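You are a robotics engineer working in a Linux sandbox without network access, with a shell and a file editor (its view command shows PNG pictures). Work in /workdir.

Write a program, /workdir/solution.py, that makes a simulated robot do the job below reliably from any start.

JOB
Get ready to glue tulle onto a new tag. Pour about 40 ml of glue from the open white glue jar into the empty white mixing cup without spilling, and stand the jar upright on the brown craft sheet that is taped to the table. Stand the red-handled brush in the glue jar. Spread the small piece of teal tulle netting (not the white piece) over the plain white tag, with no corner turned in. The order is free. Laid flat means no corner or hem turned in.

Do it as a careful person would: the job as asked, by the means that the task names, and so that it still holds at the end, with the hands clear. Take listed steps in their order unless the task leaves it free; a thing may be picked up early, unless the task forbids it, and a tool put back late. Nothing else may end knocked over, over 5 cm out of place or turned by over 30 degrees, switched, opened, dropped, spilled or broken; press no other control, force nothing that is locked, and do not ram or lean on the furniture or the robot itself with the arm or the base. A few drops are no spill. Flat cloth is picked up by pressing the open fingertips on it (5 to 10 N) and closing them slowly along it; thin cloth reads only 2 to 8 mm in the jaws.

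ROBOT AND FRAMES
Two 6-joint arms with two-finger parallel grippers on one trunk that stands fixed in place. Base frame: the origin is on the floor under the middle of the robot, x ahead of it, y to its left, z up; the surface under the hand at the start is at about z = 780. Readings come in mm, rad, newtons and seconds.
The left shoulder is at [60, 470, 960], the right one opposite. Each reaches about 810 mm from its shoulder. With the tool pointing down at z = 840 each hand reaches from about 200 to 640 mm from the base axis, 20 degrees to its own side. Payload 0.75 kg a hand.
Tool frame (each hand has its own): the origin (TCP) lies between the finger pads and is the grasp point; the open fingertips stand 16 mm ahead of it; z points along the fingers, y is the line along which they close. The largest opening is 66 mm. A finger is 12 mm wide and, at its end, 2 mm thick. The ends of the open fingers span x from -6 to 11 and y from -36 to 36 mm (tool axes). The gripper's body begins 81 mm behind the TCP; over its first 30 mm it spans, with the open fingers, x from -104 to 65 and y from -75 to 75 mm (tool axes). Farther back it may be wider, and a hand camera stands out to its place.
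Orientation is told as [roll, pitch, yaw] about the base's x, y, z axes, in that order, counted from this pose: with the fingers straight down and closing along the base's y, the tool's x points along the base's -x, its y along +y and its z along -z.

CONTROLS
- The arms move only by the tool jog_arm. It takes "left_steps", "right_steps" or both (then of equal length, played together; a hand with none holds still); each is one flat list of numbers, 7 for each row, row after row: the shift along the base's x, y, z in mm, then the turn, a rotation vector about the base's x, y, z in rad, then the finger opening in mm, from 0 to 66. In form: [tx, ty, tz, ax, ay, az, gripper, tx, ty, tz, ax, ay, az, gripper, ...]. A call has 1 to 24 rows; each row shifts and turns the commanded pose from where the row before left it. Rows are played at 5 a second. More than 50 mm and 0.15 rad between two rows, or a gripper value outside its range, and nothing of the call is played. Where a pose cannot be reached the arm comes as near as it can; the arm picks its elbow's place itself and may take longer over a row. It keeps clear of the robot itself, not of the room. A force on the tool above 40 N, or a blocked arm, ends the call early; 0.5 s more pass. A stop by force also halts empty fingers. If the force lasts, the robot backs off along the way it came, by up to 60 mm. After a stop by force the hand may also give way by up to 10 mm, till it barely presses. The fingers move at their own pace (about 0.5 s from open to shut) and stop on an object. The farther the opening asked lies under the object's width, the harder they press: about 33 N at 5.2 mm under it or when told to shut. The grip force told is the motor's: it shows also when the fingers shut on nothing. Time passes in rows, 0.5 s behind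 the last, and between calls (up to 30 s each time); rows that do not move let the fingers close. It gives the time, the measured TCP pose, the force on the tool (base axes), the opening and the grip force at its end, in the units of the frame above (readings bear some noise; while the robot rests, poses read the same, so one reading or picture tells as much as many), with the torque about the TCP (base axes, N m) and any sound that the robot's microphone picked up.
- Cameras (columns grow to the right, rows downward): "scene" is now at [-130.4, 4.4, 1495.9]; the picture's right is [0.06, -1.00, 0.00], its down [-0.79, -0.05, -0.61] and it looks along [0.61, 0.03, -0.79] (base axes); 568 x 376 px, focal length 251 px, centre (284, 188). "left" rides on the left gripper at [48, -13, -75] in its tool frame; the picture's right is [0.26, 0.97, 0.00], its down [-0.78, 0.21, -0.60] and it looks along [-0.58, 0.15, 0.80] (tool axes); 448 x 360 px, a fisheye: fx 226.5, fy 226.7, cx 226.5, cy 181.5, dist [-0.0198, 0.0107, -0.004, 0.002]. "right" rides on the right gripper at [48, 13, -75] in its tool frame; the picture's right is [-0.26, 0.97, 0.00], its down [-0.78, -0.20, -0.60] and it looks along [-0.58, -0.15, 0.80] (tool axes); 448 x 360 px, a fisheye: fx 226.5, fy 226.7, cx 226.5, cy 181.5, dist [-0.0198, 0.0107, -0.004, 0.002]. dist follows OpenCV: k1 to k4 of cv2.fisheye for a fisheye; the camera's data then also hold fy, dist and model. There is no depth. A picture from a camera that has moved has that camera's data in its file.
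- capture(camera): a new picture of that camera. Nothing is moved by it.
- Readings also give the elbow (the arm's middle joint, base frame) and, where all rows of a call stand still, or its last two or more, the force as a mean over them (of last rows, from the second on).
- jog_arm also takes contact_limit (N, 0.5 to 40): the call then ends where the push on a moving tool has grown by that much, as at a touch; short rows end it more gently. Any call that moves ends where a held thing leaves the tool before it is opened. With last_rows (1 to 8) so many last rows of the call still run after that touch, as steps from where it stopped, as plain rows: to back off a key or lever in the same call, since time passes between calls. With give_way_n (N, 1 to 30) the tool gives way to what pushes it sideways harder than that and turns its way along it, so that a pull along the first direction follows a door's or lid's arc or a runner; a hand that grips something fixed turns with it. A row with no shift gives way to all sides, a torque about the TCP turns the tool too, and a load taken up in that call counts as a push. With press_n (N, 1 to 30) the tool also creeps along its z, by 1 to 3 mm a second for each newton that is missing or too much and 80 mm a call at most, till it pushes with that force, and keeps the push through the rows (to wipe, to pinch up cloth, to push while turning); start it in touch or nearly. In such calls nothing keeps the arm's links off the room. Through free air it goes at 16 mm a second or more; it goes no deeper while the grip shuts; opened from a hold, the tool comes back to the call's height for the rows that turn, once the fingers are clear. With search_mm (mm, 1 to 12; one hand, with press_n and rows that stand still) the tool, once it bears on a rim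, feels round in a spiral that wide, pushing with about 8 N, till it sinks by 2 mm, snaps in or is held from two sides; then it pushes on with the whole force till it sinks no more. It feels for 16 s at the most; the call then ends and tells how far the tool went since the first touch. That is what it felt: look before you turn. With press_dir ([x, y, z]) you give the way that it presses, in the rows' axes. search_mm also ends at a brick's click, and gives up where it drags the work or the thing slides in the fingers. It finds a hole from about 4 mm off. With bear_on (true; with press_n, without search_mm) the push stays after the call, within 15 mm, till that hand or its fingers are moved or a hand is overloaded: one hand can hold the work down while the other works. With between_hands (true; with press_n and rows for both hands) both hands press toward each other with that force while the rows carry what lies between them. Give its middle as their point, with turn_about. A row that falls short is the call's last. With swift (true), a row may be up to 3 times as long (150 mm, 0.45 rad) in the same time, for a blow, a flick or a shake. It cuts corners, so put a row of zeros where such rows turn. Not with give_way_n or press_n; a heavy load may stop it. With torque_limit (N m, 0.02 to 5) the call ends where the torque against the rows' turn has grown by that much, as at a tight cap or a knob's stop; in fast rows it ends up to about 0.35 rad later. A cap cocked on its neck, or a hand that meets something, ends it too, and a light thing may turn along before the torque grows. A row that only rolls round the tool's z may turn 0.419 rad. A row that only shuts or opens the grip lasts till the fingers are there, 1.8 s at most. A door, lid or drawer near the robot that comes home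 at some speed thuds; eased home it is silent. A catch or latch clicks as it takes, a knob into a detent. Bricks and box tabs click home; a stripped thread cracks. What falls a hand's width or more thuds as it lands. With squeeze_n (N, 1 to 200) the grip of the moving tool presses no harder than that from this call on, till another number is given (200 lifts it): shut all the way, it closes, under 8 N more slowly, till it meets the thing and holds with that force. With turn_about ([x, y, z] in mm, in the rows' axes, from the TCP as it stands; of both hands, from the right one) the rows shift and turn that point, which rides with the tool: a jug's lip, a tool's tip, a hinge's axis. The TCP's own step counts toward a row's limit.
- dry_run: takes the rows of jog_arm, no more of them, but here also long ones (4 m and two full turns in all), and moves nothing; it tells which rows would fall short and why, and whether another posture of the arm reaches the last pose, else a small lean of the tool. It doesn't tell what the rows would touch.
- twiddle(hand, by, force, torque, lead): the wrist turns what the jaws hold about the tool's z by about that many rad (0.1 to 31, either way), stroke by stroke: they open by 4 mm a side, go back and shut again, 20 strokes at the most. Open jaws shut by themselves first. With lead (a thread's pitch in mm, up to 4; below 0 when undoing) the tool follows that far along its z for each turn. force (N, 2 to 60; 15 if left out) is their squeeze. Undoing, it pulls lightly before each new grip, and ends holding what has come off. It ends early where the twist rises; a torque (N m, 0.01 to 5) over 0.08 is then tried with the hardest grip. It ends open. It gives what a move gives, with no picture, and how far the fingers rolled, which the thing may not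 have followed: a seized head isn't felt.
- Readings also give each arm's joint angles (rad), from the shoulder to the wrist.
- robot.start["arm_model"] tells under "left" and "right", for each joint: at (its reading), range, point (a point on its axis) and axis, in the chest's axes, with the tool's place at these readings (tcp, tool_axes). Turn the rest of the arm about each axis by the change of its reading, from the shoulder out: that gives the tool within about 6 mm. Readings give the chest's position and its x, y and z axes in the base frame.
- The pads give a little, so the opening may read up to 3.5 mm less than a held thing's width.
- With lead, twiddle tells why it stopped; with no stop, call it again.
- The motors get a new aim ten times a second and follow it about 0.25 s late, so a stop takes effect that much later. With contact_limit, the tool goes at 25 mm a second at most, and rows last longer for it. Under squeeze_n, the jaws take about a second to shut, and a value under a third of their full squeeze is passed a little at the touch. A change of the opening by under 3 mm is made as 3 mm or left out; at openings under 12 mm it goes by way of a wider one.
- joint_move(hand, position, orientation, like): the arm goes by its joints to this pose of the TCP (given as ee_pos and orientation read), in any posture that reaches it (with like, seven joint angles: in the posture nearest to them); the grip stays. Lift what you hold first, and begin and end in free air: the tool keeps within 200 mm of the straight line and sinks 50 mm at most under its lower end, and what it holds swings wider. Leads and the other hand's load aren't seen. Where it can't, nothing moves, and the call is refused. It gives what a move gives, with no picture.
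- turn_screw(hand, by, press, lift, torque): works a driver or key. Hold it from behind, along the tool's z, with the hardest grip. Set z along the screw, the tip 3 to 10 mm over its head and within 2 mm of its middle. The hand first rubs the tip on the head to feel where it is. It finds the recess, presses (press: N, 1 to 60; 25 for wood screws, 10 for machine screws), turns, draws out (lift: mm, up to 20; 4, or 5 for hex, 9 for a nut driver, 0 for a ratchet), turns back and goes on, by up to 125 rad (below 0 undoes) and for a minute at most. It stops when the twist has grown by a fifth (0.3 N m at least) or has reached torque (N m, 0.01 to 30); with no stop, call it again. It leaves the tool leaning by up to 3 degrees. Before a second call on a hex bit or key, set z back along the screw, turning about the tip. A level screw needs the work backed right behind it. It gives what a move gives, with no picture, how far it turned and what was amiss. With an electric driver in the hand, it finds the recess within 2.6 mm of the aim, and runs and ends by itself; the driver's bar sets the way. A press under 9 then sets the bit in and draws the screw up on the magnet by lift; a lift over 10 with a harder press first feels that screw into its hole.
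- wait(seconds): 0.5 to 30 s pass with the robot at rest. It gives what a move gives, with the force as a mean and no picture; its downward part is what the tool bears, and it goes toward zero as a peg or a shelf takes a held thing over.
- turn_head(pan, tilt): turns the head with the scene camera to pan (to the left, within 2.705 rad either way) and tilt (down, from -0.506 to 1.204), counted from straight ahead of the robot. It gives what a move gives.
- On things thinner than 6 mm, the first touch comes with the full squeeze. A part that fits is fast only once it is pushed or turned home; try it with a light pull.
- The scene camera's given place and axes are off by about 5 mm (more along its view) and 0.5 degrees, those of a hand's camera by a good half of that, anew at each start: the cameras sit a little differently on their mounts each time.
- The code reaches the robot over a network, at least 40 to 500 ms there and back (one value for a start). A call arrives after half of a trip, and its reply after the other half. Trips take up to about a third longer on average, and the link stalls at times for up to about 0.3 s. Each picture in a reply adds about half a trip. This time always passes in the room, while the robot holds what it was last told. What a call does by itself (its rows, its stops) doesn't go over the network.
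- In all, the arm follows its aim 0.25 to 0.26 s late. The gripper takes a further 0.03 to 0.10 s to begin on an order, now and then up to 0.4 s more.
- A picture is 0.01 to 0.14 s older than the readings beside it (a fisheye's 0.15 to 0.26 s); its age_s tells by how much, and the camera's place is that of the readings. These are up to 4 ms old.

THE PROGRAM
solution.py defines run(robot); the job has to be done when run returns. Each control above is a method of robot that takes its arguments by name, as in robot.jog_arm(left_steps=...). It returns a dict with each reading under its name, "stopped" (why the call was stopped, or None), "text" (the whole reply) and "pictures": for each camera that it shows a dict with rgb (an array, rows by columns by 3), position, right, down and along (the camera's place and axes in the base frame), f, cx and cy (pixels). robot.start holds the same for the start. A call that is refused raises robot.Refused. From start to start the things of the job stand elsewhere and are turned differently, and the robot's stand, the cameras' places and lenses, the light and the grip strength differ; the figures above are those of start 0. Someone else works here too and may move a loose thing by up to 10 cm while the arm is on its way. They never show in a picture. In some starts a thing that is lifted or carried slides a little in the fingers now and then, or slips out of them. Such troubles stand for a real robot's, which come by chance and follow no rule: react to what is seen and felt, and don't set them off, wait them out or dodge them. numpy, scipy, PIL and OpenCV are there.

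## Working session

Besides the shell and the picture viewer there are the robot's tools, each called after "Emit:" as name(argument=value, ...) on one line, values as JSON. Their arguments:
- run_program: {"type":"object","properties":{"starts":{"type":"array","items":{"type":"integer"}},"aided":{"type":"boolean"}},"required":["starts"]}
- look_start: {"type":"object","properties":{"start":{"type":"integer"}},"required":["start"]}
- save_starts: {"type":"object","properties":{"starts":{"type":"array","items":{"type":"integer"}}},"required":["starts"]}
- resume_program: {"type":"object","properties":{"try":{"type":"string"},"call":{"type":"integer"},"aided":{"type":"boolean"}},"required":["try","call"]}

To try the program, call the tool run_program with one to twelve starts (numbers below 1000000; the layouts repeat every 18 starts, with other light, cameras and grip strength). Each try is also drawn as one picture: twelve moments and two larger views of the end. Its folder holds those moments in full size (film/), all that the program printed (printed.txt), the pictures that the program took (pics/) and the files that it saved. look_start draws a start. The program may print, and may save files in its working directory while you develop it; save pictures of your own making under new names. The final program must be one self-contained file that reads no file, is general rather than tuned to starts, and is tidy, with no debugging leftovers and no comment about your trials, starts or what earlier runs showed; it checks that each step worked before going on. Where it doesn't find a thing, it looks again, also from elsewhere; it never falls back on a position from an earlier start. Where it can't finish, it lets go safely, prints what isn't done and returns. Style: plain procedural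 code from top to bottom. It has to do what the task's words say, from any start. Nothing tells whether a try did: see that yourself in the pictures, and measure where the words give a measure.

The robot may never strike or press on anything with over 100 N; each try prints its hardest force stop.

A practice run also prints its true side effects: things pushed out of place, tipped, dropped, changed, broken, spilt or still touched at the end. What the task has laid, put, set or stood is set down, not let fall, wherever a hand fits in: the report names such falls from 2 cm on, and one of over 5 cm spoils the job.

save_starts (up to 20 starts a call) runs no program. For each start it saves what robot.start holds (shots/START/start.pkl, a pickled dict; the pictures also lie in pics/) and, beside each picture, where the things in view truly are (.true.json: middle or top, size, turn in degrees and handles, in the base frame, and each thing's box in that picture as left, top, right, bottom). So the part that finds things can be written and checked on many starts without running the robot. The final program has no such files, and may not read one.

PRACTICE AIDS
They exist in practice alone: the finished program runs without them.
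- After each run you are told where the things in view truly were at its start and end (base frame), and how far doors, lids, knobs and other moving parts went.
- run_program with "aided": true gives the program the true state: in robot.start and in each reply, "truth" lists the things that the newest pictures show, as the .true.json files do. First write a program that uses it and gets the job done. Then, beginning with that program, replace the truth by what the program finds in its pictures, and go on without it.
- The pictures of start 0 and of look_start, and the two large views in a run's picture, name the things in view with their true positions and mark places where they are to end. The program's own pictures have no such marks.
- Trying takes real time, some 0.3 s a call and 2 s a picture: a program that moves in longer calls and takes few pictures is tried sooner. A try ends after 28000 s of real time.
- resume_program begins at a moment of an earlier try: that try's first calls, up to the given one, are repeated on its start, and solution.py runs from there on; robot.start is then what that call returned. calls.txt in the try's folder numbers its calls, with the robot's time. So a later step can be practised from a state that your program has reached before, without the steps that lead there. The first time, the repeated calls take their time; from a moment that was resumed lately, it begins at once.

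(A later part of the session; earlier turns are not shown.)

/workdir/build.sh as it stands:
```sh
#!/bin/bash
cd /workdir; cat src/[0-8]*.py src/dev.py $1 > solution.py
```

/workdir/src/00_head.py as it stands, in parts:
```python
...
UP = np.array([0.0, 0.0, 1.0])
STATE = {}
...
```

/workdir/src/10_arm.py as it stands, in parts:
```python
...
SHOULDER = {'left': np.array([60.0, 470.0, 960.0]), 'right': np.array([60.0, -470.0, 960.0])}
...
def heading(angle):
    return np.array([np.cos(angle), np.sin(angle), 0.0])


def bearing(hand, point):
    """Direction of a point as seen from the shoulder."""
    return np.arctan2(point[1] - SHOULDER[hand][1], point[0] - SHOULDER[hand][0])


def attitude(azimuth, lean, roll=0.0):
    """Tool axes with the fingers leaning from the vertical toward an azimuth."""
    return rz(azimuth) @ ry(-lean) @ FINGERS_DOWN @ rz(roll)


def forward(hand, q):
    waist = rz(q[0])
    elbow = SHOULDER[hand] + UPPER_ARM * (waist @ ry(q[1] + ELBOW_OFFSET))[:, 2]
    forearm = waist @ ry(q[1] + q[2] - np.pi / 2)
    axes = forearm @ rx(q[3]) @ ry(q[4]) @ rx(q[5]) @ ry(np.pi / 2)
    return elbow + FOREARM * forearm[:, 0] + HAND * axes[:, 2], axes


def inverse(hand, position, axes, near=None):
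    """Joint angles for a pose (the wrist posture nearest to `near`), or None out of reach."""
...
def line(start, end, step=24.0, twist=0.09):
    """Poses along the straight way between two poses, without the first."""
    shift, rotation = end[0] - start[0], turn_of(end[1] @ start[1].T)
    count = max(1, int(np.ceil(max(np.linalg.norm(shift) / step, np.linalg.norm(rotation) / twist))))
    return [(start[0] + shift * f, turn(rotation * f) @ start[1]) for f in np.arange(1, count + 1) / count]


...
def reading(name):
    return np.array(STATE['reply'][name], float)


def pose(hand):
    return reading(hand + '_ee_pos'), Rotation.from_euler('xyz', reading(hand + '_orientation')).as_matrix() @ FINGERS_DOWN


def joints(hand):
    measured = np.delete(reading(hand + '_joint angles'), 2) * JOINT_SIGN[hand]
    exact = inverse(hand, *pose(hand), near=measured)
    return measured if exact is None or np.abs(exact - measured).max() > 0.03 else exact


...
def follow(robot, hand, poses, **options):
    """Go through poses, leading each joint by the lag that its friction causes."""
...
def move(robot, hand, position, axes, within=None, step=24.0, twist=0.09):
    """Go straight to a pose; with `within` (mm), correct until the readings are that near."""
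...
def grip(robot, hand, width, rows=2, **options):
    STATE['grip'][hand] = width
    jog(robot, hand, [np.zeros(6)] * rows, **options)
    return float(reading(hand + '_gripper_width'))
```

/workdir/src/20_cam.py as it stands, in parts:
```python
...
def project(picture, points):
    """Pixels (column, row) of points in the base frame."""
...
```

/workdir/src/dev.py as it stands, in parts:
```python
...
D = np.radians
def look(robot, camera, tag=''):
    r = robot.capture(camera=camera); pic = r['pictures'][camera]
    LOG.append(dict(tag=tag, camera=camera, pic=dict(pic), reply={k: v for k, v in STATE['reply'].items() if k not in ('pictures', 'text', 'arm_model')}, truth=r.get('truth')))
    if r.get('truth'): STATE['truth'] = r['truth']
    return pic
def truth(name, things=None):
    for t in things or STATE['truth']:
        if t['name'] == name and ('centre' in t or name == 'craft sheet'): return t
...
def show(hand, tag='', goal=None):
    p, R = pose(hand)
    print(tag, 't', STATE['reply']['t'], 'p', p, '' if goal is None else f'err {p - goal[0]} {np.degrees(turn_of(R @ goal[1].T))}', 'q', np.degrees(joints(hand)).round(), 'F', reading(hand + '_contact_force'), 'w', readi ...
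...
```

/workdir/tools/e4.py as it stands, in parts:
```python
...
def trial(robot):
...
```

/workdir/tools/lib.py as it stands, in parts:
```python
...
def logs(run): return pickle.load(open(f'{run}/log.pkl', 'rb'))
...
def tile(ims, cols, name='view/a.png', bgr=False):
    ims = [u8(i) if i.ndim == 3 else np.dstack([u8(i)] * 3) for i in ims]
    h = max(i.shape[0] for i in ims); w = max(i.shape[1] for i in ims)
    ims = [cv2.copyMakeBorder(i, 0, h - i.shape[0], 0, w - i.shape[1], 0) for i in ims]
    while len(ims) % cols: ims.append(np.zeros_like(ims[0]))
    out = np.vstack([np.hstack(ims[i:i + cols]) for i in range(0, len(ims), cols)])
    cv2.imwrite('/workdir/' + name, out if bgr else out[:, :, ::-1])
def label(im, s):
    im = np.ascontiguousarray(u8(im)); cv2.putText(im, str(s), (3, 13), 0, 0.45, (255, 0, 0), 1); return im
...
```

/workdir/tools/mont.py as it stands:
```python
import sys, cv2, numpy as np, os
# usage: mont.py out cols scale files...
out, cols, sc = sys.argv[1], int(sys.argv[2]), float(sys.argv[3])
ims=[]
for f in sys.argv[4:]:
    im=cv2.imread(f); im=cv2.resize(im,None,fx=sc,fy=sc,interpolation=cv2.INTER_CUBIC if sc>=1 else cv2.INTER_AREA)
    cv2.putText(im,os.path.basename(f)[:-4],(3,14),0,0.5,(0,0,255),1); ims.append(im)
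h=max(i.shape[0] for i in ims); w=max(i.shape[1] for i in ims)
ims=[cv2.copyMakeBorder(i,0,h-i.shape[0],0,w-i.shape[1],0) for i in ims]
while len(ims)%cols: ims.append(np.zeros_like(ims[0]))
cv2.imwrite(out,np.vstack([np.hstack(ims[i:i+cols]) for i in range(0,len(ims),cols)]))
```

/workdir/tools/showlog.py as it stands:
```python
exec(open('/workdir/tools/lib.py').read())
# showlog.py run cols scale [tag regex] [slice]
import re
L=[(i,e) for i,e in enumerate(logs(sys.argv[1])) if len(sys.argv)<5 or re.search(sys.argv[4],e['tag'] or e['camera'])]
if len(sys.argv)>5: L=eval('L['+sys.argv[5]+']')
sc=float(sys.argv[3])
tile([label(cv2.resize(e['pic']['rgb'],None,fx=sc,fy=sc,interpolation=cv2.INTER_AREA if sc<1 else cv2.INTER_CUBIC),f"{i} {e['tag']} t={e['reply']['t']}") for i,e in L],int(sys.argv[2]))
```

View /workdir/view/a.png

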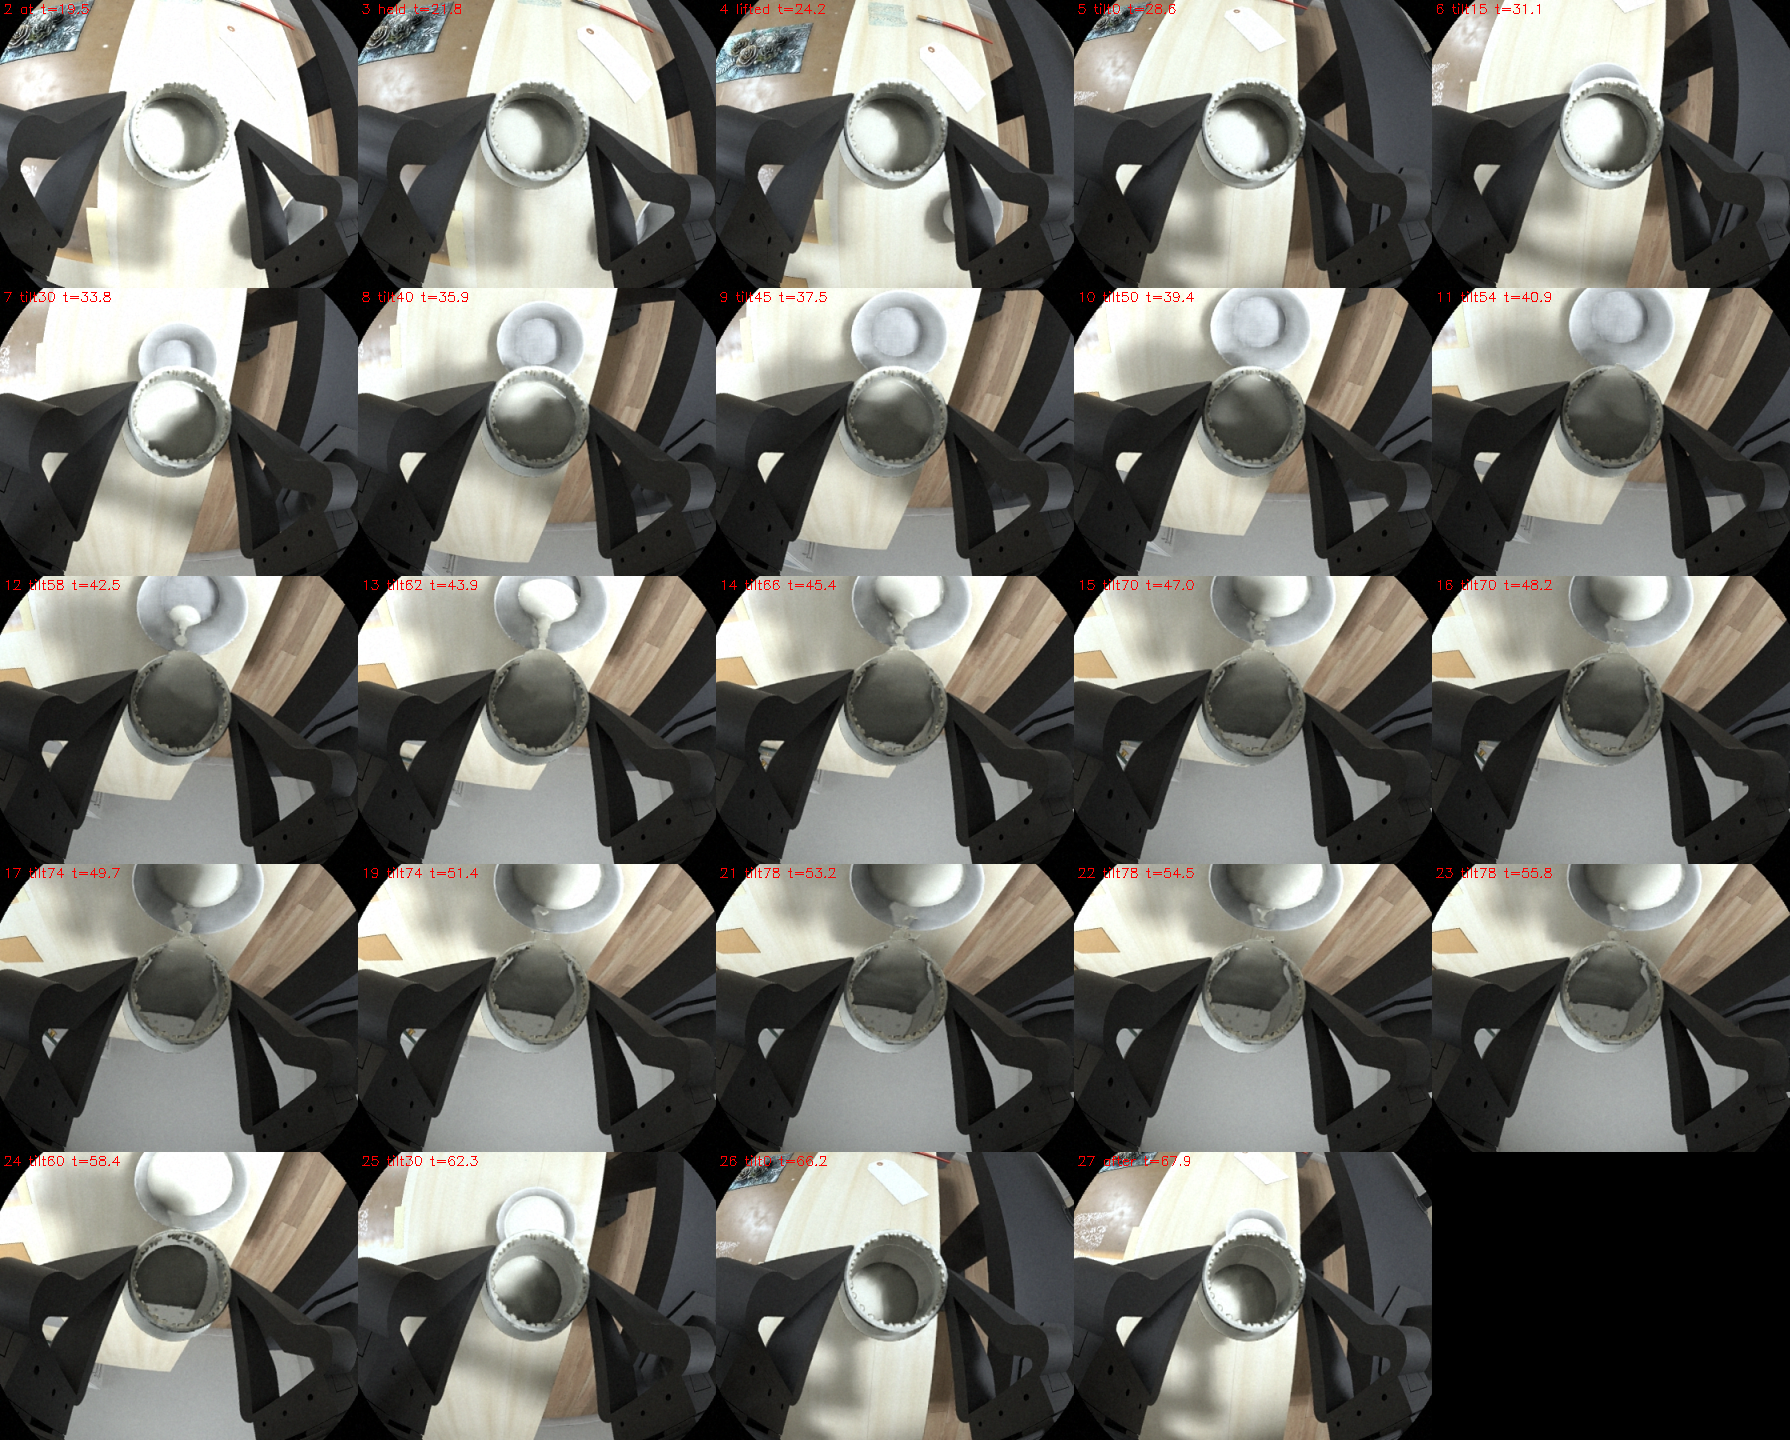

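```bash
cd /workdir
python3 - <<'E'
exec(open('tools/lib.py').read())
L=logs('runs/005_start0')
ims=[]
for i in (7,9,11,12,13,14,15,17,23,24,25,27):
    e=L[i]; pic=e['pic']; u=project(pic,np.array([362,340,815.]))
    x=int(u[0]); y=max(0,int(u[1])-70)
    ims.append(label(cv2.resize(pic['rgb'][y:y+130,x-85:x+85],None,fx=2.6,fy=2.6,interpolation=cv2.INTER_CUBIC),e['tag']))
tile(ims,4)
E
```

```text
(no output)
```

View /workdir/view/a.png

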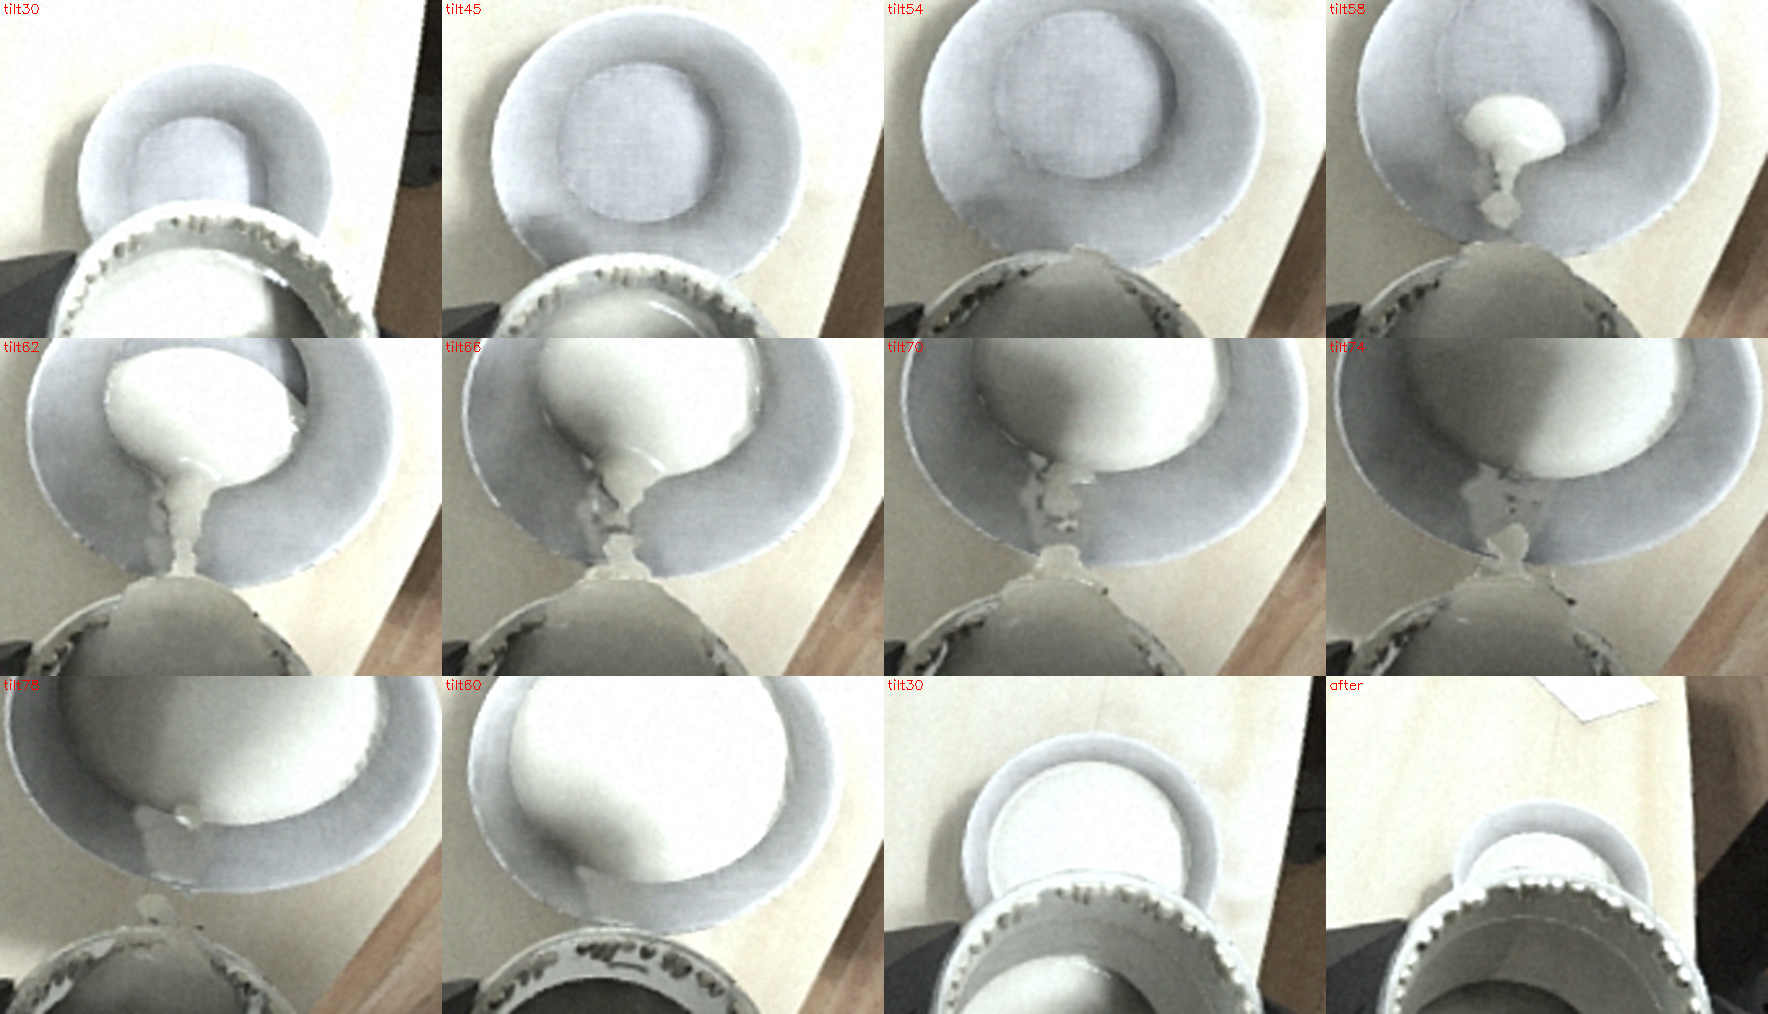

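```bash
cd /workdir
cat > tools/e5.py <<'E'
def tul():
    t = min([t for t in STATE['truth'] if t['name'] == 'tulle piece'], key=lambda t: t['centre'][1])
    return t['centre'], t['own_corners'], t['top_z'], t['lies_open']
def press(robot, hand, widths, force):
    rows = [float(v) for w in widths for v in (0, 0, 0, 0, 0, 0, w)]
    STATE['reply'] = robot.jog_arm(**{hand + '_steps': rows}, press_n=force, press_dir=[0, 0, -1]); STATE['grip'][hand] = widths[-1]
    print(STATE['reply']['text'].split('left_ee_pos')[0], STATE['reply']['text'].split('head pan')[-1])
def trial(robot):
    c = np.array(tul()[0]); tag = np.array(truth('white chipboard tag')['centre'])
    move(robot, 'right', [300, -480, 1050], attitude(0, 0))
    az = bearing('left', c); lean = next(l for l in range(0, 60, 3) if inverse('left', c + UP * 60 + 12 * heading(az), attitude(az, D(l))) is not None); print('lean', lean)
    R = attitude(az, D(lean)); tip = 16 * R[:, 2]
    move(robot, 'left', c - heading(az) * 60 + UP * 200, R); look(robot, 'left', 'high')
    STATE['grip']['left'] = 30
    move(robot, 'left', c - tip + UP * 50, R, within=2); look(robot, 'left', 'mid')
    move(robot, 'left', c - tip + UP * 14, R, within=2); look(robot, 'left', 'low'); show('left', 'low')
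    press(robot, 'left', [30] * 14, 7); show('left', 'pressed'); look(robot, 'left', 'pressed'); print(tul())
    press(robot, 'left', [30, 26, 26, 22, 22, 18, 18, 14, 14, 10, 10, 5, 5, 0, 0, 0, 0], 7); show('left', 'shut'); look(robot, 'left', 'shut'); print(tul())
    p, R = pose('left')
    move(robot, 'left', p + UP * 25, R, step=5); show('left', 'lift'); look(robot, 'left', 'lift'); print(tul())
    move(robot, 'left', p + UP * 60, R, step=8); show('left', 'lift'); look(robot, 'left', 'lift'); print(tul()); look(robot, 'scene')
    move(robot, 'left', tag - tip + UP * 60, R, step=12, within=2); look(robot, 'left', 'over'); print(tul())
    for dz in (30, 20, 12, 5):
        move(robot, 'left', tag - tip + UP * dz, R, step=4, within=2); show('left', f'dz{dz}'); look(robot, 'left', f'dz{dz}'); print(tul())
    grip(robot, 'left', 14, 3); look(robot, 'left', 'open14'); print(tul())
    grip(robot, 'left', 34, 3); look(robot, 'left', 'open34'); print(tul())
    move(robot, 'left', tag - tip + UP * 60, R, step=8); look(robot, 'left', 'up'); print(tul(), truth('white chipboard tag'))
E
./build.sh tools/e5.py
```

```text
(no output)
```

Emit:
run_program(starts=[0], aided=true)

```text
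start 0: the program ran to its end; ended at 57 s after 44 calls; force stops 0; side effects: none; picture: runs/006_start0/film.png
truly, at the start (base frame, mm): glue jar middle [492.0, 261.0, 822.0], turned 80.0 degrees; mixing cup middle [362.0, 340.0, 805.0], turned 40.0 degrees; craft sheet top [740.0, 120.0, 780.0], turned -90.0 degrees; glue brush middle [338.0, -5.0, 785.0], turned -90.0 degrees; tulle piece middle [490.0, -1.0, 783.0], its own corners [[450.0, 30.0, 780.0], [461.0, -42.0, 781.0], [530.0, -34.0, 781.0], [518.0, 41.0, 782.0]], 99% lying open; white chipboard tag top [370.0, 116.0, 781.0], turned -138.0 degrees; white chipboard tag middle [370.0, 116.0, 781.0], turned -138.0 degrees
truly, at the end (base frame, mm): glue jar middle [492.0, 261.0, 822.0], turned 80.0 degrees; mixing cup middle [362.0, 340.0, 805.0], turned 40.0 degrees; craft sheet top [740.0, 120.0, 780.0], turned -90.0 degrees; glue brush middle [338.0, -5.0, 785.0], turned -90.0 degrees; tulle piece middle [371.0, 124.0, 785.0], its own corners [[330.0, 151.0, 787.0], [342.0, 85.0, 783.0], [412.0, 93.0, 782.0], [397.0, 158.0, 792.0]], 91% lying open; white chipboard tag top [369.0, 116.0, 781.0], turned -137.0 degrees; white chipboard tag middle [369.0, 116.0, 781.0], turned -137.0 degrees; decorated tag middle [736.0, 99.0, 792.0], turned -87.0 degrees; tulle piece middle [688.0, 341.0, 783.0], its own corners [[625.0, 386.0, 781.0], [628.0, 288.0, 781.0], [750.0, 288.0, 781.0], [747.0, 395.0, 782.0]], 92% lying open; heat tool middle [647.0, -429.0, 805.0], turned -65.0 degrees; paper towel middle [689.0, -149.0, 782.0], its own corners [[661.0, -66.0, 782.0], [611.0, -188.0, 781.0], [717.0, -232.0, 780.0], [768.0, -110.0, 781.0]], 100% lying open; brown chipboard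 tag middle [650.0, 480.0, 781.0], turned -87.0 degrees
```

```bash
cd /workdir; r=$(ls -d runs/* | tail -1); cut -c1-230 $r/dev.txt | sed 's/\.0//g'; python3 tools/showlog.py $r 5 0.8
```

```text
lean 15
low t 16.9 p [487.4   2.9 811.5]  q [-48.  59.  43.  -0.  64.   0.] F [ 20.8 -23.9  -4.6] w 30.1 0.2 
t: 20.8
 , tilt: [058, 0.918]
pressed t 20.8 p [493.6  -4.  803.6]  q [-48.  59.  45.  -0.  58.   0.] F [ 8.9 -9.2  9.6] w 30.1 0 
([493, -4, 783], [[454, 27, 782], [461, -43, 781], [530, -40, 781], [522, 37, 786]], 790, 0.99)
t: 26.7
 , tilt: [058, 0.918]
shut t 26.7 p [494.8  -5.3 803.2]  q [-48.  59.  45.  -0.  57.   0.] F [ 3.7 -4.5 10.9] w 1.4 33.3 
([496, -4, 786], [[458, 6, 786], [471, -39, 781], [534, -30, 804], [514, 23, 790]], 804, 0.68)
lift t 28.8 p [490.1   0.1 803.3]  q [-48.  59.  44.   0.  60.   0.] F [-11.4  11.9  -3. ] w 1.4 33 
([491, 1, 786], [[452, 14, 786], [464, -32, 781], [529, -26, 802], [509, 28, 790]], 802, 0.72)
lift t 31.4 p [494.2  -4.5 848.5]  q [-48.  57.  39.  -0.  66.   0.] F [-2.9  3.5 -8.4] w 1.4 33.7 
([495, -2, 824], [[457, 20, 819], [475, -32, 800], [531, -34, 842], [516, 21, 816]], 844, 0.63)
([370, 121, 831], [[331, 144, 825], [354, 92, 803], [406, 91, 850], [390, 145, 823]], 853, 0.61)
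dz30 t 41.5 p [367.  120.4 825.5]  q [-49.  23. 108.   0.  30.  -1.] F [ 3.1 -4.2  5.4] w 1.4 33 
([370, 122, 801], [[332, 145, 794], [348, 90, 782], [407, 92, 819], [391, 146, 793]], 821, 0.64)
dz20 t 43.1 p [366.5 119.7 815.8]  q [-49.  25. 108.   2.  29.  -3.] F [ 1.1 -0.4  5.3] w 1.4 33.1 
([369, 122, 794], [[332, 142, 785], [342, 90, 782], [406, 91, 807], [391, 146, 784]], 811, 0.66)
dz12 t 44.6 p [367.7 118.8 809.3]  q [-49.  26. 108.   1.  27.  -1.] F [ 2.9 -3.6  5.9] w 1.4 32.3 
([371, 119, 789], [[333, 133, 782], [344, 86, 782], [407, 90, 807], [393, 145, 785]], 807, 0.69)
dz5 t 49.8 p [368.2 117.  804.6]  q [-49.  26. 108.   1.  26.  -2.] F [ 1.7 -1.7 18.6] w 1.4 33.2 
([371, 118, 787], [[333, 132, 785], [343, 85, 782], [408, 89, 804], [393, 143, 788]], 804, 0.7)
([372, 118, 786], [[332, 139, 783], [344, 79, 782], [413, 89, 785], [397, 147, 789]], 795, 0.84)
([375, 120, 785], [[336, 153, 782], [346, 80, 783], [415, 89, 782], [403, 151, 795]], 795, 0.93)
([371, 124, 785], [[330, 151, 787], [342, 85, 783], [412, 93, 782], [397, 158, 792]], 792, 0.91) {'name': 'white chipboard tag', 'centre': [369, 116, 781], 'size': [66, 132, 2], 'yaw': -
```

View /workdir/view/a.png

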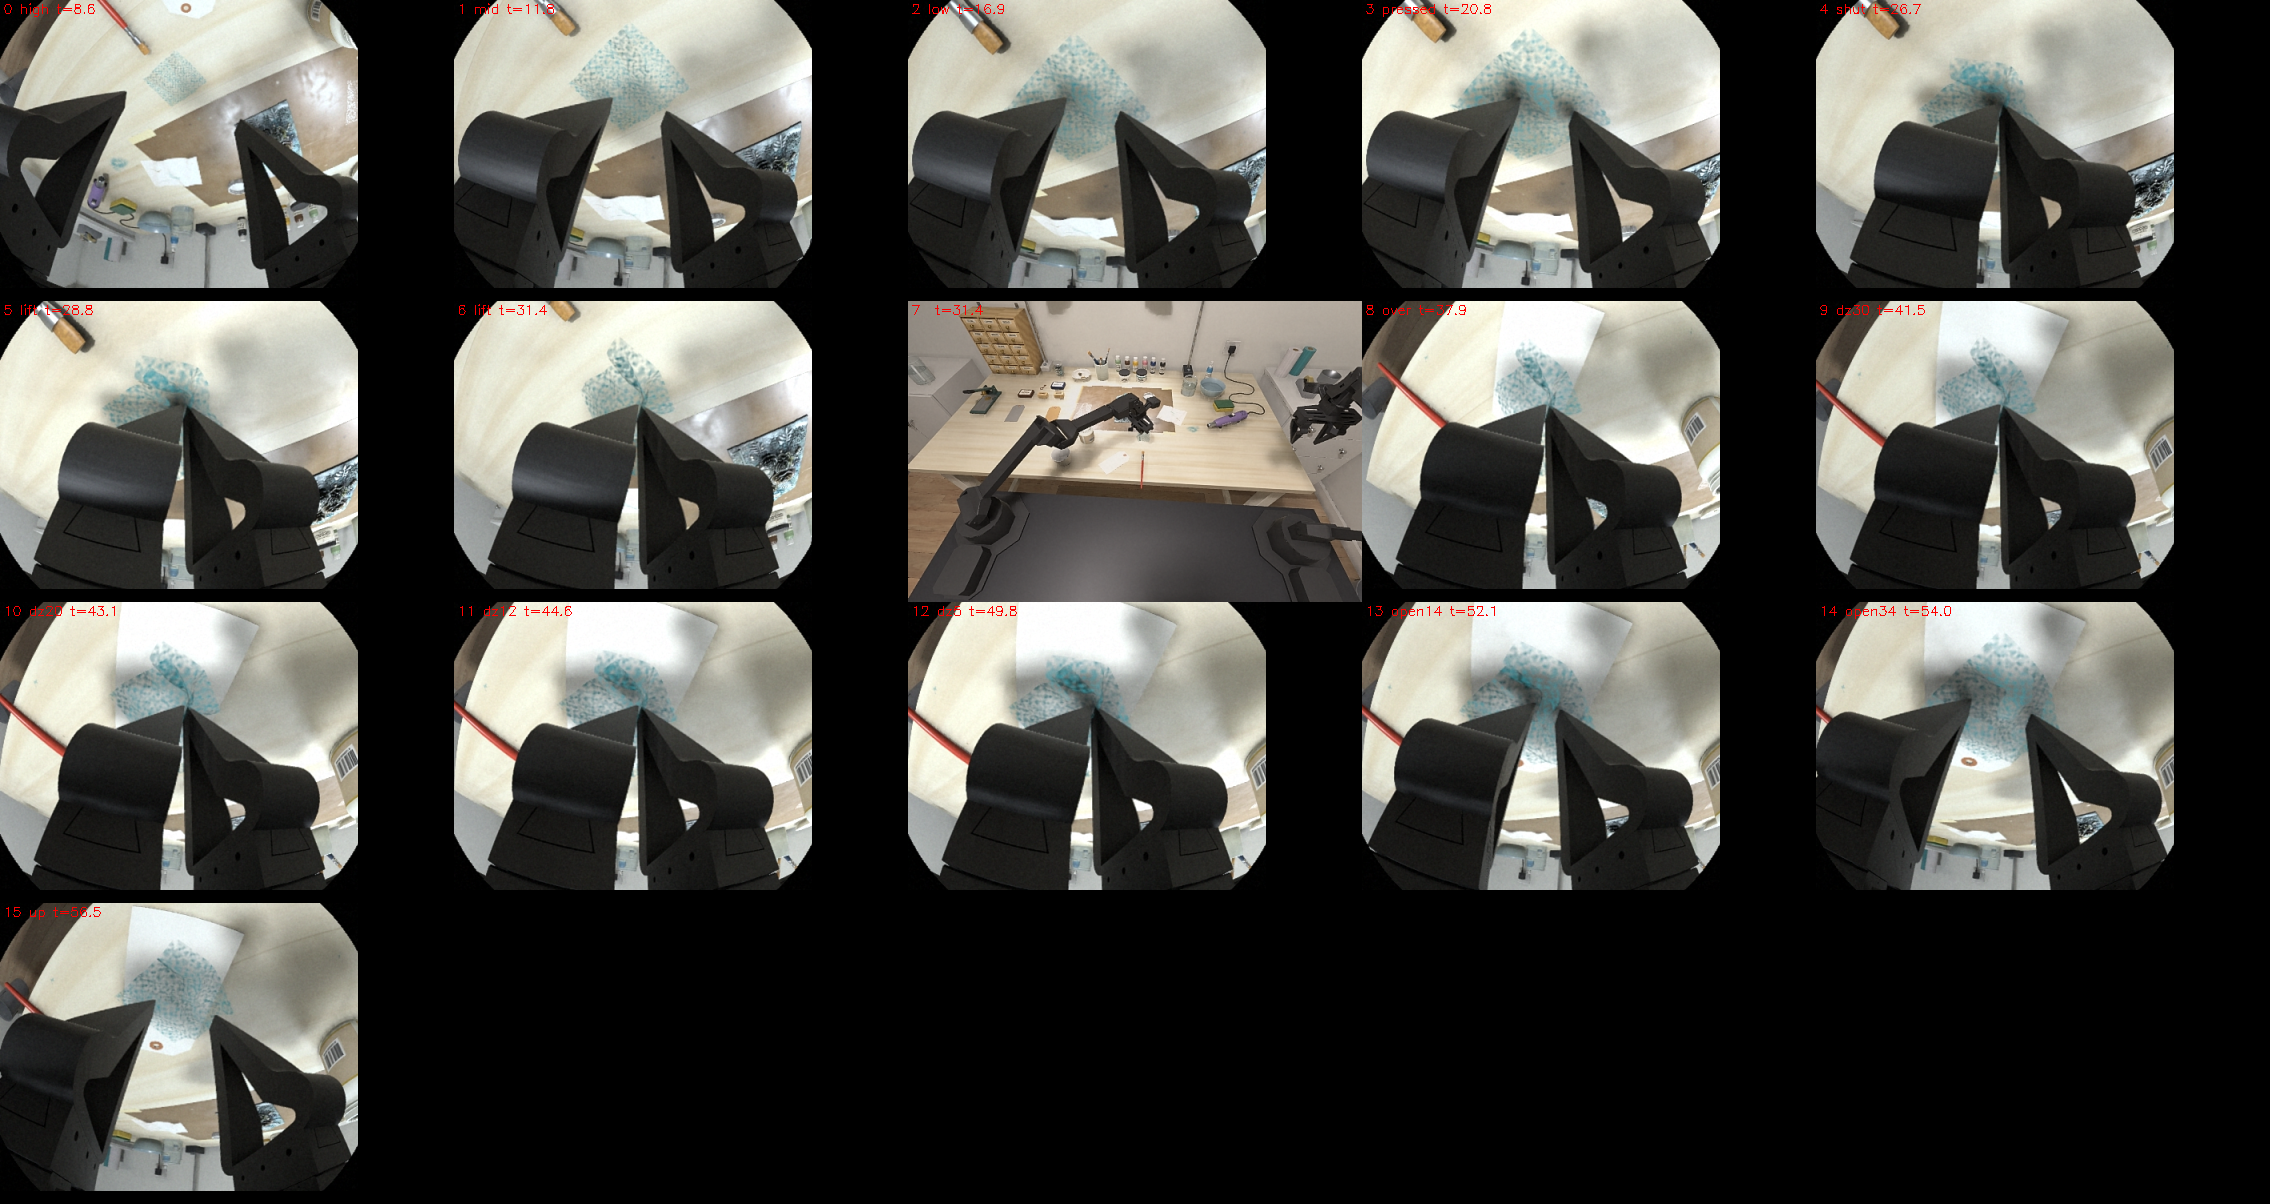

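```bash
cd /workdir
cat >> src/10_arm.py <<'E'
def touch_down(robot, hand, position, axes, step=3.0):
    """Go down to a pose that may lie under a surface; the soft joints take up the rest, which is returned (mm)."""
    follow(robot, hand, line(pose(hand), (position, axes), step) + [(position, axes)])
    q = joints(hand)
    short = pose(hand)[0][2] - position[2]
    if short > 3:
        STATE['lag'][hand] = STATE['lag'][hand] + inverse(hand, position, axes, near=q) - q
    return short


def work_fingers(robot, hand, widths):
    """Take the fingers through these openings, one in each row, with the arm still."""
    STATE['grip'][hand] = widths[-1]
    STATE['reply'] = robot.jog_arm(**{hand + '_steps': [float(v) for w in widths for v in (0, 0, 0, 0, 0, 0, w)]})
    return float(reading(hand + '_gripper_width'))


E
cat > tools/e6.py <<'E'
def tul():
    t = min([t for t in STATE['truth'] if t['name'] == 'tulle piece'], key=lambda t: t['centre'][1])
    return t['centre'], [c[2] for c in t['own_corners']], t['top_z'], t['lies_open']
def tulle_az():
    t = min([t for t in STATE['truth'] if t['name'] == 'tulle piece'], key=lambda t: t['centre'][1])
    k = np.array(t['own_corners']); d = k[1] - k[0] + k[2] - k[3]; return np.arctan2(d[1], d[0])
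def reach(c, az):
    return next(D(l) for l in range(0, 70, 2) if np.linalg.norm(c + UP * 30 - 216 * attitude(az, D(l))[:, 2] - SHOULDER['left']) < 585)
def pick(robot, c, az, opening, depth):
    lean = reach(c, az); R = attitude(az, lean); tip = 16 * R[:, 2] - UP * 6 * np.sin(lean); print('PICK lean', np.degrees(lean), 'opening', opening)
    STATE['grip']['left'] = opening
    move(robot, 'left', c - tip + UP * 60, R); move(robot, 'left', c - tip + UP * 20, R, within=3, step=10)
    s = touch_down(robot, 'left', c - tip - UP * depth, R); show('left', f'touched {s:.1f}', (c - tip, R))
    w = work_fingers(robot, 'left', [w for w in np.arange(opening - 4, 3, -4) for _ in (0, 1)] + [0] * 4); show('left', 'shut', (c - tip, R)); look(robot, 'left', 'shut'); print(tul())
    p = pose('left')[0]
    move(robot, 'left', p + UP * 45, R, step=6); show('left', 'lift', (p + UP * 45, R)); look(robot, 'left', 'lift'); print(tul())
    return R, tip
def place(robot, c, R, tip, depth, spread):
    move(robot, 'left', c - tip + UP * 45, R, step=15, within=3)
    s = touch_down(robot, 'left', c - tip - UP * depth, R); show('left', f'down {s:.1f}', (c - tip, R))
    work_fingers(robot, 'left', list(np.arange(6, spread + 1, 5)) + [spread] * 2); look(robot, 'left', 'open'); print(tul())
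    move(robot, 'left', pose('left')[0] + UP * 70, R, step=6); look(robot, 'left', 'up'); print('PLACED', c, tul(), truth('white chipboard tag')['centre'])
def trial(robot):
    look(robot, 'scene')
    c = np.array(tul()[0]); c[2] = 781; tag = np.array(truth('white chipboard tag')['centre'])
    move(robot, 'right', [300, -480, 1050], attitude(0, 0))
    R, tip = pick(robot, c, tulle_az(), 18, 12)
    place(robot, tag, R, tip, 2, 50)
E
./build.sh tools/e6.py
```

```text
(no output)
```

Emit:
run_program(starts=[0,2,3], aided=true)

```text
start 0: the program ran to its end; ended at 37 s after 17 calls; force stops 0; side effects: none; picture: runs/007_start0/film.png
truly, at the start (base frame, mm): glue jar middle [492.0, 261.0, 822.0], turned 80.0 degrees; mixing cup middle [362.0, 340.0, 805.0], turned 40.0 degrees; craft sheet top [740.0, 120.0, 780.0], turned -90.0 degrees; glue brush middle [338.0, -5.0, 785.0], turned -90.0 degrees; tulle piece middle [490.0, -1.0, 783.0], its own corners [[450.0, 30.0, 780.0], [461.0, -42.0, 781.0], [530.0, -34.0, 781.0], [518.0, 41.0, 782.0]], 99% lying open; white chipboard tag top [370.0, 116.0, 781.0], turned -138.0 degrees; white chipboard tag middle [370.0, 116.0, 781.0], turned -138.0 degrees
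truly, at the end (base frame, mm): glue jar middle [492.0, 261.0, 822.0], turned 80.0 degrees; mixing cup middle [362.0, 340.0, 805.0], turned 40.0 degrees; craft sheet top [740.0, 120.0, 780.0], turned -90.0 degrees; glue brush middle [338.0, -5.0, 785.0], turned -90.0 degrees; tulle piece middle [489.0, -4.0, 785.0], its own corners [[456.0, 26.0, 796.0], [458.0, -44.0, 780.0], [527.0, -36.0, 780.0], [515.0, 37.0, 793.0]], 90% lying open; white chipboard tag top [393.0, 117.0, 781.0], turned -138.0 degrees; white chipboard tag middle [393.0, 117.0, 781.0], turned -138.0 degrees; decorated tag middle [736.0, 99.0, 792.0], turned -87.0 degrees; paper towel middle [689.0, -149.0, 782.0], its own corners [[661.0, -66.0, 782.0], [611.0, -188.0, 781.0], [717.0, -232.0, 780.0], [768.0, -110.0, 781.0]], 100% lying open; heat tool middle [647.0, -429.0, 805.0], turned -65.0 degrees

start 2: the program ran to its end; ended at 35 s after 18 calls; force stops 0; side effects: none; picture: runs/007_start2/film.png
truly, at the start (base frame, mm): glue jar middle [502.0, 291.0, 822.0], turned -167.0 degrees; mixing cup middle [491.0, 174.0, 805.0], turned 109.0 degrees; craft sheet top [740.0, 70.0, 780.0], turned -90.0 degrees; glue brush middle [338.0, -55.0, 785.0], turned -90.0 degrees; tulle piece middle [490.0, -51.0, 783.0], its own corners [[450.0, -20.0, 780.0], [461.0, -92.0, 781.0], [530.0, -84.0, 781.0], [518.0, -9.0, 782.0]], 99% lying open; white chipboard tag top [451.0, 74.0, 781.0], turned -76.0 degrees; white chipboard tag middle [451.0, 74.0, 781.0], turned -76.0 degrees; tulle piece middle [688.0, 291.0, 783.0], its own corners [[625.0, 336.0, 781.0], [628.0, 239.0, 781.0], [750.0, 238.0, 781.0], [747.0, 345.0, 782.0]], 92% lying open
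truly, at the end (base frame, mm): glue jar middle [502.0, 291.0, 822.0], turned -167.0 degrees; mixing cup middle [491.0, 174.0, 805.0], turned 109.0 degrees; craft sheet top [740.0, 70.0, 780.0], turned -90.0 degrees; glue brush middle [338.0, -55.0, 785.0], turned -90.0 degrees; tulle piece middle [501.0, -56.0, 783.0], its own corners [[463.0, -23.0, 780.0], [469.0, -93.0, 781.0], [538.0, -92.0, 781.0], [532.0, -15.0, 783.0]], 98% lying open; white chipboard tag top [432.0, 73.0, 781.0], turned -76.0 degrees; white chipboard tag middle [432.0, 73.0, 781.0], turned -76.0 degrees; decorated tag middle [735.0, 49.0, 792.0], turned -87.0 degrees; tulle piece middle [688.0, 291.0, 783.0], its own corners [[625.0, 336.0, 781.0], [628.0, 239.0, 781.0], [750.0, 238.0, 781.0], [747.0, 345.0, 782.0]], 92% lying open; paper towel middle [689.0, -199.0, 782.0], its own corners [[661.0, -116.0, 782.0], [611.0, -238.0, 781.0], [718.0, -282.0, 780.0], [768.0, -160.0, 781.0]], 100% lying open; brown chipboard tag middle [650.0, 430.0, 781.0], turned -87.0 degrees; glue jar lid middle [827.0, -75.0, 787.0], turned -90.0 degrees; heat tool middle [647.0, -479.0, 805.0], turned -65.0 degrees

start 3: the program ran to its end; ended at 41 s after 17 calls; force stops 0; side effects: none; picture: runs/007_start3/film.png
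truly, at the start (base frame, mm): glue jar middle [483.0, 422.0, 822.0], turned -56.0 degrees; mixing cup middle [300.0, 343.0, 805.0], turned -153.0 degrees; craft sheet top [690.0, -30.0, 780.0], turned -90.0 degrees; glue brush middle [288.0, -155.0, 785.0], turned -90.0 degrees; tulle piece middle [440.0, -151.0, 783.0], its own corners [[400.0, -120.0, 780.0], [411.0, -192.0, 781.0], [480.0, -184.0, 781.0], [468.0, -109.0, 782.0]], 99% lying open; white chipboard tag top [353.0, 182.0, 781.0], turned 12.0 degrees; white chipboard tag middle [353.0, 182.0, 781.0], turned 12.0 degrees
truly, at the end (base frame, mm): glue jar middle [483.0, 422.0, 822.0], turned -56.0 degrees; mixing cup middle [300.0, 343.0, 805.0], turned -153.0 degrees; craft sheet top [690.0, -30.0, 780.0], turned -90.0 degrees; glue brush middle [288.0, -155.0, 785.0], turned -90.0 degrees; tulle piece middle [431.0, -153.0, 783.0], its own corners [[393.0, -119.0, 781.0], [398.0, -191.0, 781.0], [468.0, -189.0, 781.0], [462.0, -113.0, 787.0]], 100% lying open; white chipboard tag top [353.0, 182.0, 781.0], turned 12.0 degrees; white chipboard tag middle [353.0, 182.0, 781.0], turned 12.0 degrees; brown chipboard tag middle [600.0, 330.0, 781.0], turned -87.0 degrees; tulle piece middle [638.0, 191.0, 783.0], its own corners [[575.0, 236.0, 781.0], [578.0, 139.0, 781.0], [700.0, 138.0, 781.0], [697.0, 245.0, 782.0]], 92% lying open; heat tool middle [597.0, -579.0, 805.0], turned -65.0 degrees; decorated tag middle [685.0, -51.0, 792.0], turned -87.0 degrees; grey chipboard tag middle [600.0, 530.0, 781.0], turned -88.0 degrees; dream stamp middle [750.0, 335.0, 793.0], turned -84.0 degrees
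```

```bash
cd /workdir; for r in $(ls -d runs/* | tail -3); do cut -c1-230 $r/dev.txt | sed 's/\.0//g'; done; python3 tools/mont.py view/a.png 4 0.8 $(ls runs/007*/pics/*left.png | grep -v 000_)
```

```text
PICK lean 20 opening 18
touched 15.8 t 14.1 p [492.7  -1.1 801.9] err [ 3.5 -5.5  3.8] [-1.9 -1.5 -0. ] q [-44.  58.  47. -15.  57.  44.] F [ 15.9 -14.7  16.2] w 17.8 0.1 
shut t 17.9 p [492.6  -0.5 802. ] err [ 3.4 -4.9  3.9] [-1.9 -1.3 -0.2] q [-43.  58.  47. -15.  57.  44.] F [-15.5  12.4  13. ] w 0 25.1 
([491, -4, 785], [791, 780, 782, 801], 801, 0.81)
lift t 20.5 p [492.1  -1.3 841.1] err [-0.5 -0.8 -5.9] [-0.1 -0.2  0.2] q [-44.  58.  40. -13.  66.  41.] F [-11.1  11.4  -5.3] w 0 24.9 
([489, -4, 785], [796, 780, 780, 793], 798, 0.9)
down 5.3 t 30 p [369.1 119.9 801.4] err [-0.1 -1.5  3.3] [-0.6 -0.5 -0.5] q [-43.  28. 106. -24.  31.  57.] F [ 0.  -0.9 11.4] w 0 25.2 
([489, -4, 785], [796, 780, 780, 793], 798, 0.9)
PLACED [370. 116. 781.] ([489, -4, 785], [796, 780, 780, 793], 798, 0.9) [393, 117, 781]
PICK lean 32 opening 18
touched 16.9 t 13.2 p [491.4 -47.9 802.6] err [ 2.7 -5.3  4.9] [-1.5 -0.8  0.2] q [-45.  61.  44. -25.  49.  49.] F [-1.3  0.8 13.3] w 18.2 0 
shut t 17.4 p [491.2 -48.7 802.1] err [ 2.5 -6.1  4.4] [-1.6 -0.9  0.4] q [-45.  61.  45. -25.  48.  49.] F [-15.3  13.   11.4] w 0 21.6 
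([501, -56, 783], [780, 783, 781, 784], 790, 0.98)
lift t 19.8 p [490.5 -47.8 832.7] err [ -0.7   0.9 -14.4] [ 0.6  0.9 -0.3] q [-45.  61.  38. -22.  57.  44.] F [-2.5  2.2 -8.2] w 0 21.1 
([501, -56, 783], [780, 781, 781, 783], 791, 0.98)
down 7.1 t 29.1 p [450.8  82.1 802.8] err [ 1.1 -0.3  5.1] [-0.3 -0.2 -0. ] q [-37.  38.  90. -41.  34.  75.] F [-7.4  5.6 11. ] w 0 21.7 
([501, -56, 783], [780, 781, 781, 783], 791, 0.98)
PLACED [451.  74. 781.] ([501, -56, 783], [780, 781, 781, 783], 791, 0.98) [432, 73, 781]
PICK lean 480000000000001 opening 18
touched 12.9 t 13.9 p [ 439.3 -143.6  797.1] err [ 1.1 -4.3  0.9] [-1.2 -0.4 -0.2] q [-53.  67.  41. -41.  33.  56.] F [-12.9  17.3  11.5] w 18.1 0.1 
shut t 21.9 p [ 440.2 -144.5  796.7] err [ 2.  -5.2  0.5] [-1.4 -0.5  0.1] q [-53.  67.  41. -41.  33.  56.] F [-0.7  1.7  7.6] w 0 17.7 
([435, -155, 784], [782, 780, 780, 795], 795, 0.94)
lift t 24.1 p [ 437.  -141.3  821.8] err [ -3.2   3.2 -19.9] [ 1.1  1.6 -0.2] q [-53.  65.  39. -35.  39.  49.] F [ 1.  -1.4 -8.3] w 0 17.3 
([431, -153, 783], [781, 781, 781, 787], 790, 1)
down 3.4 t 35.3 p [350.2 192.6 797.6] err [-1.  -1.1  1.4] [-0.4 -0.3 -0.4] q [ -26.   25.  132. -102.   39.  150.] F [-4.8  1.7  8.9] w 0 16.9 
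([431, -153, 783], [781, 781, 781, 787], 790, 1)
PLACED [353. 182. 781.] ([431, -153, 783], [781, 781, 781, 787], 790, 1) [353, 182, 781]
```

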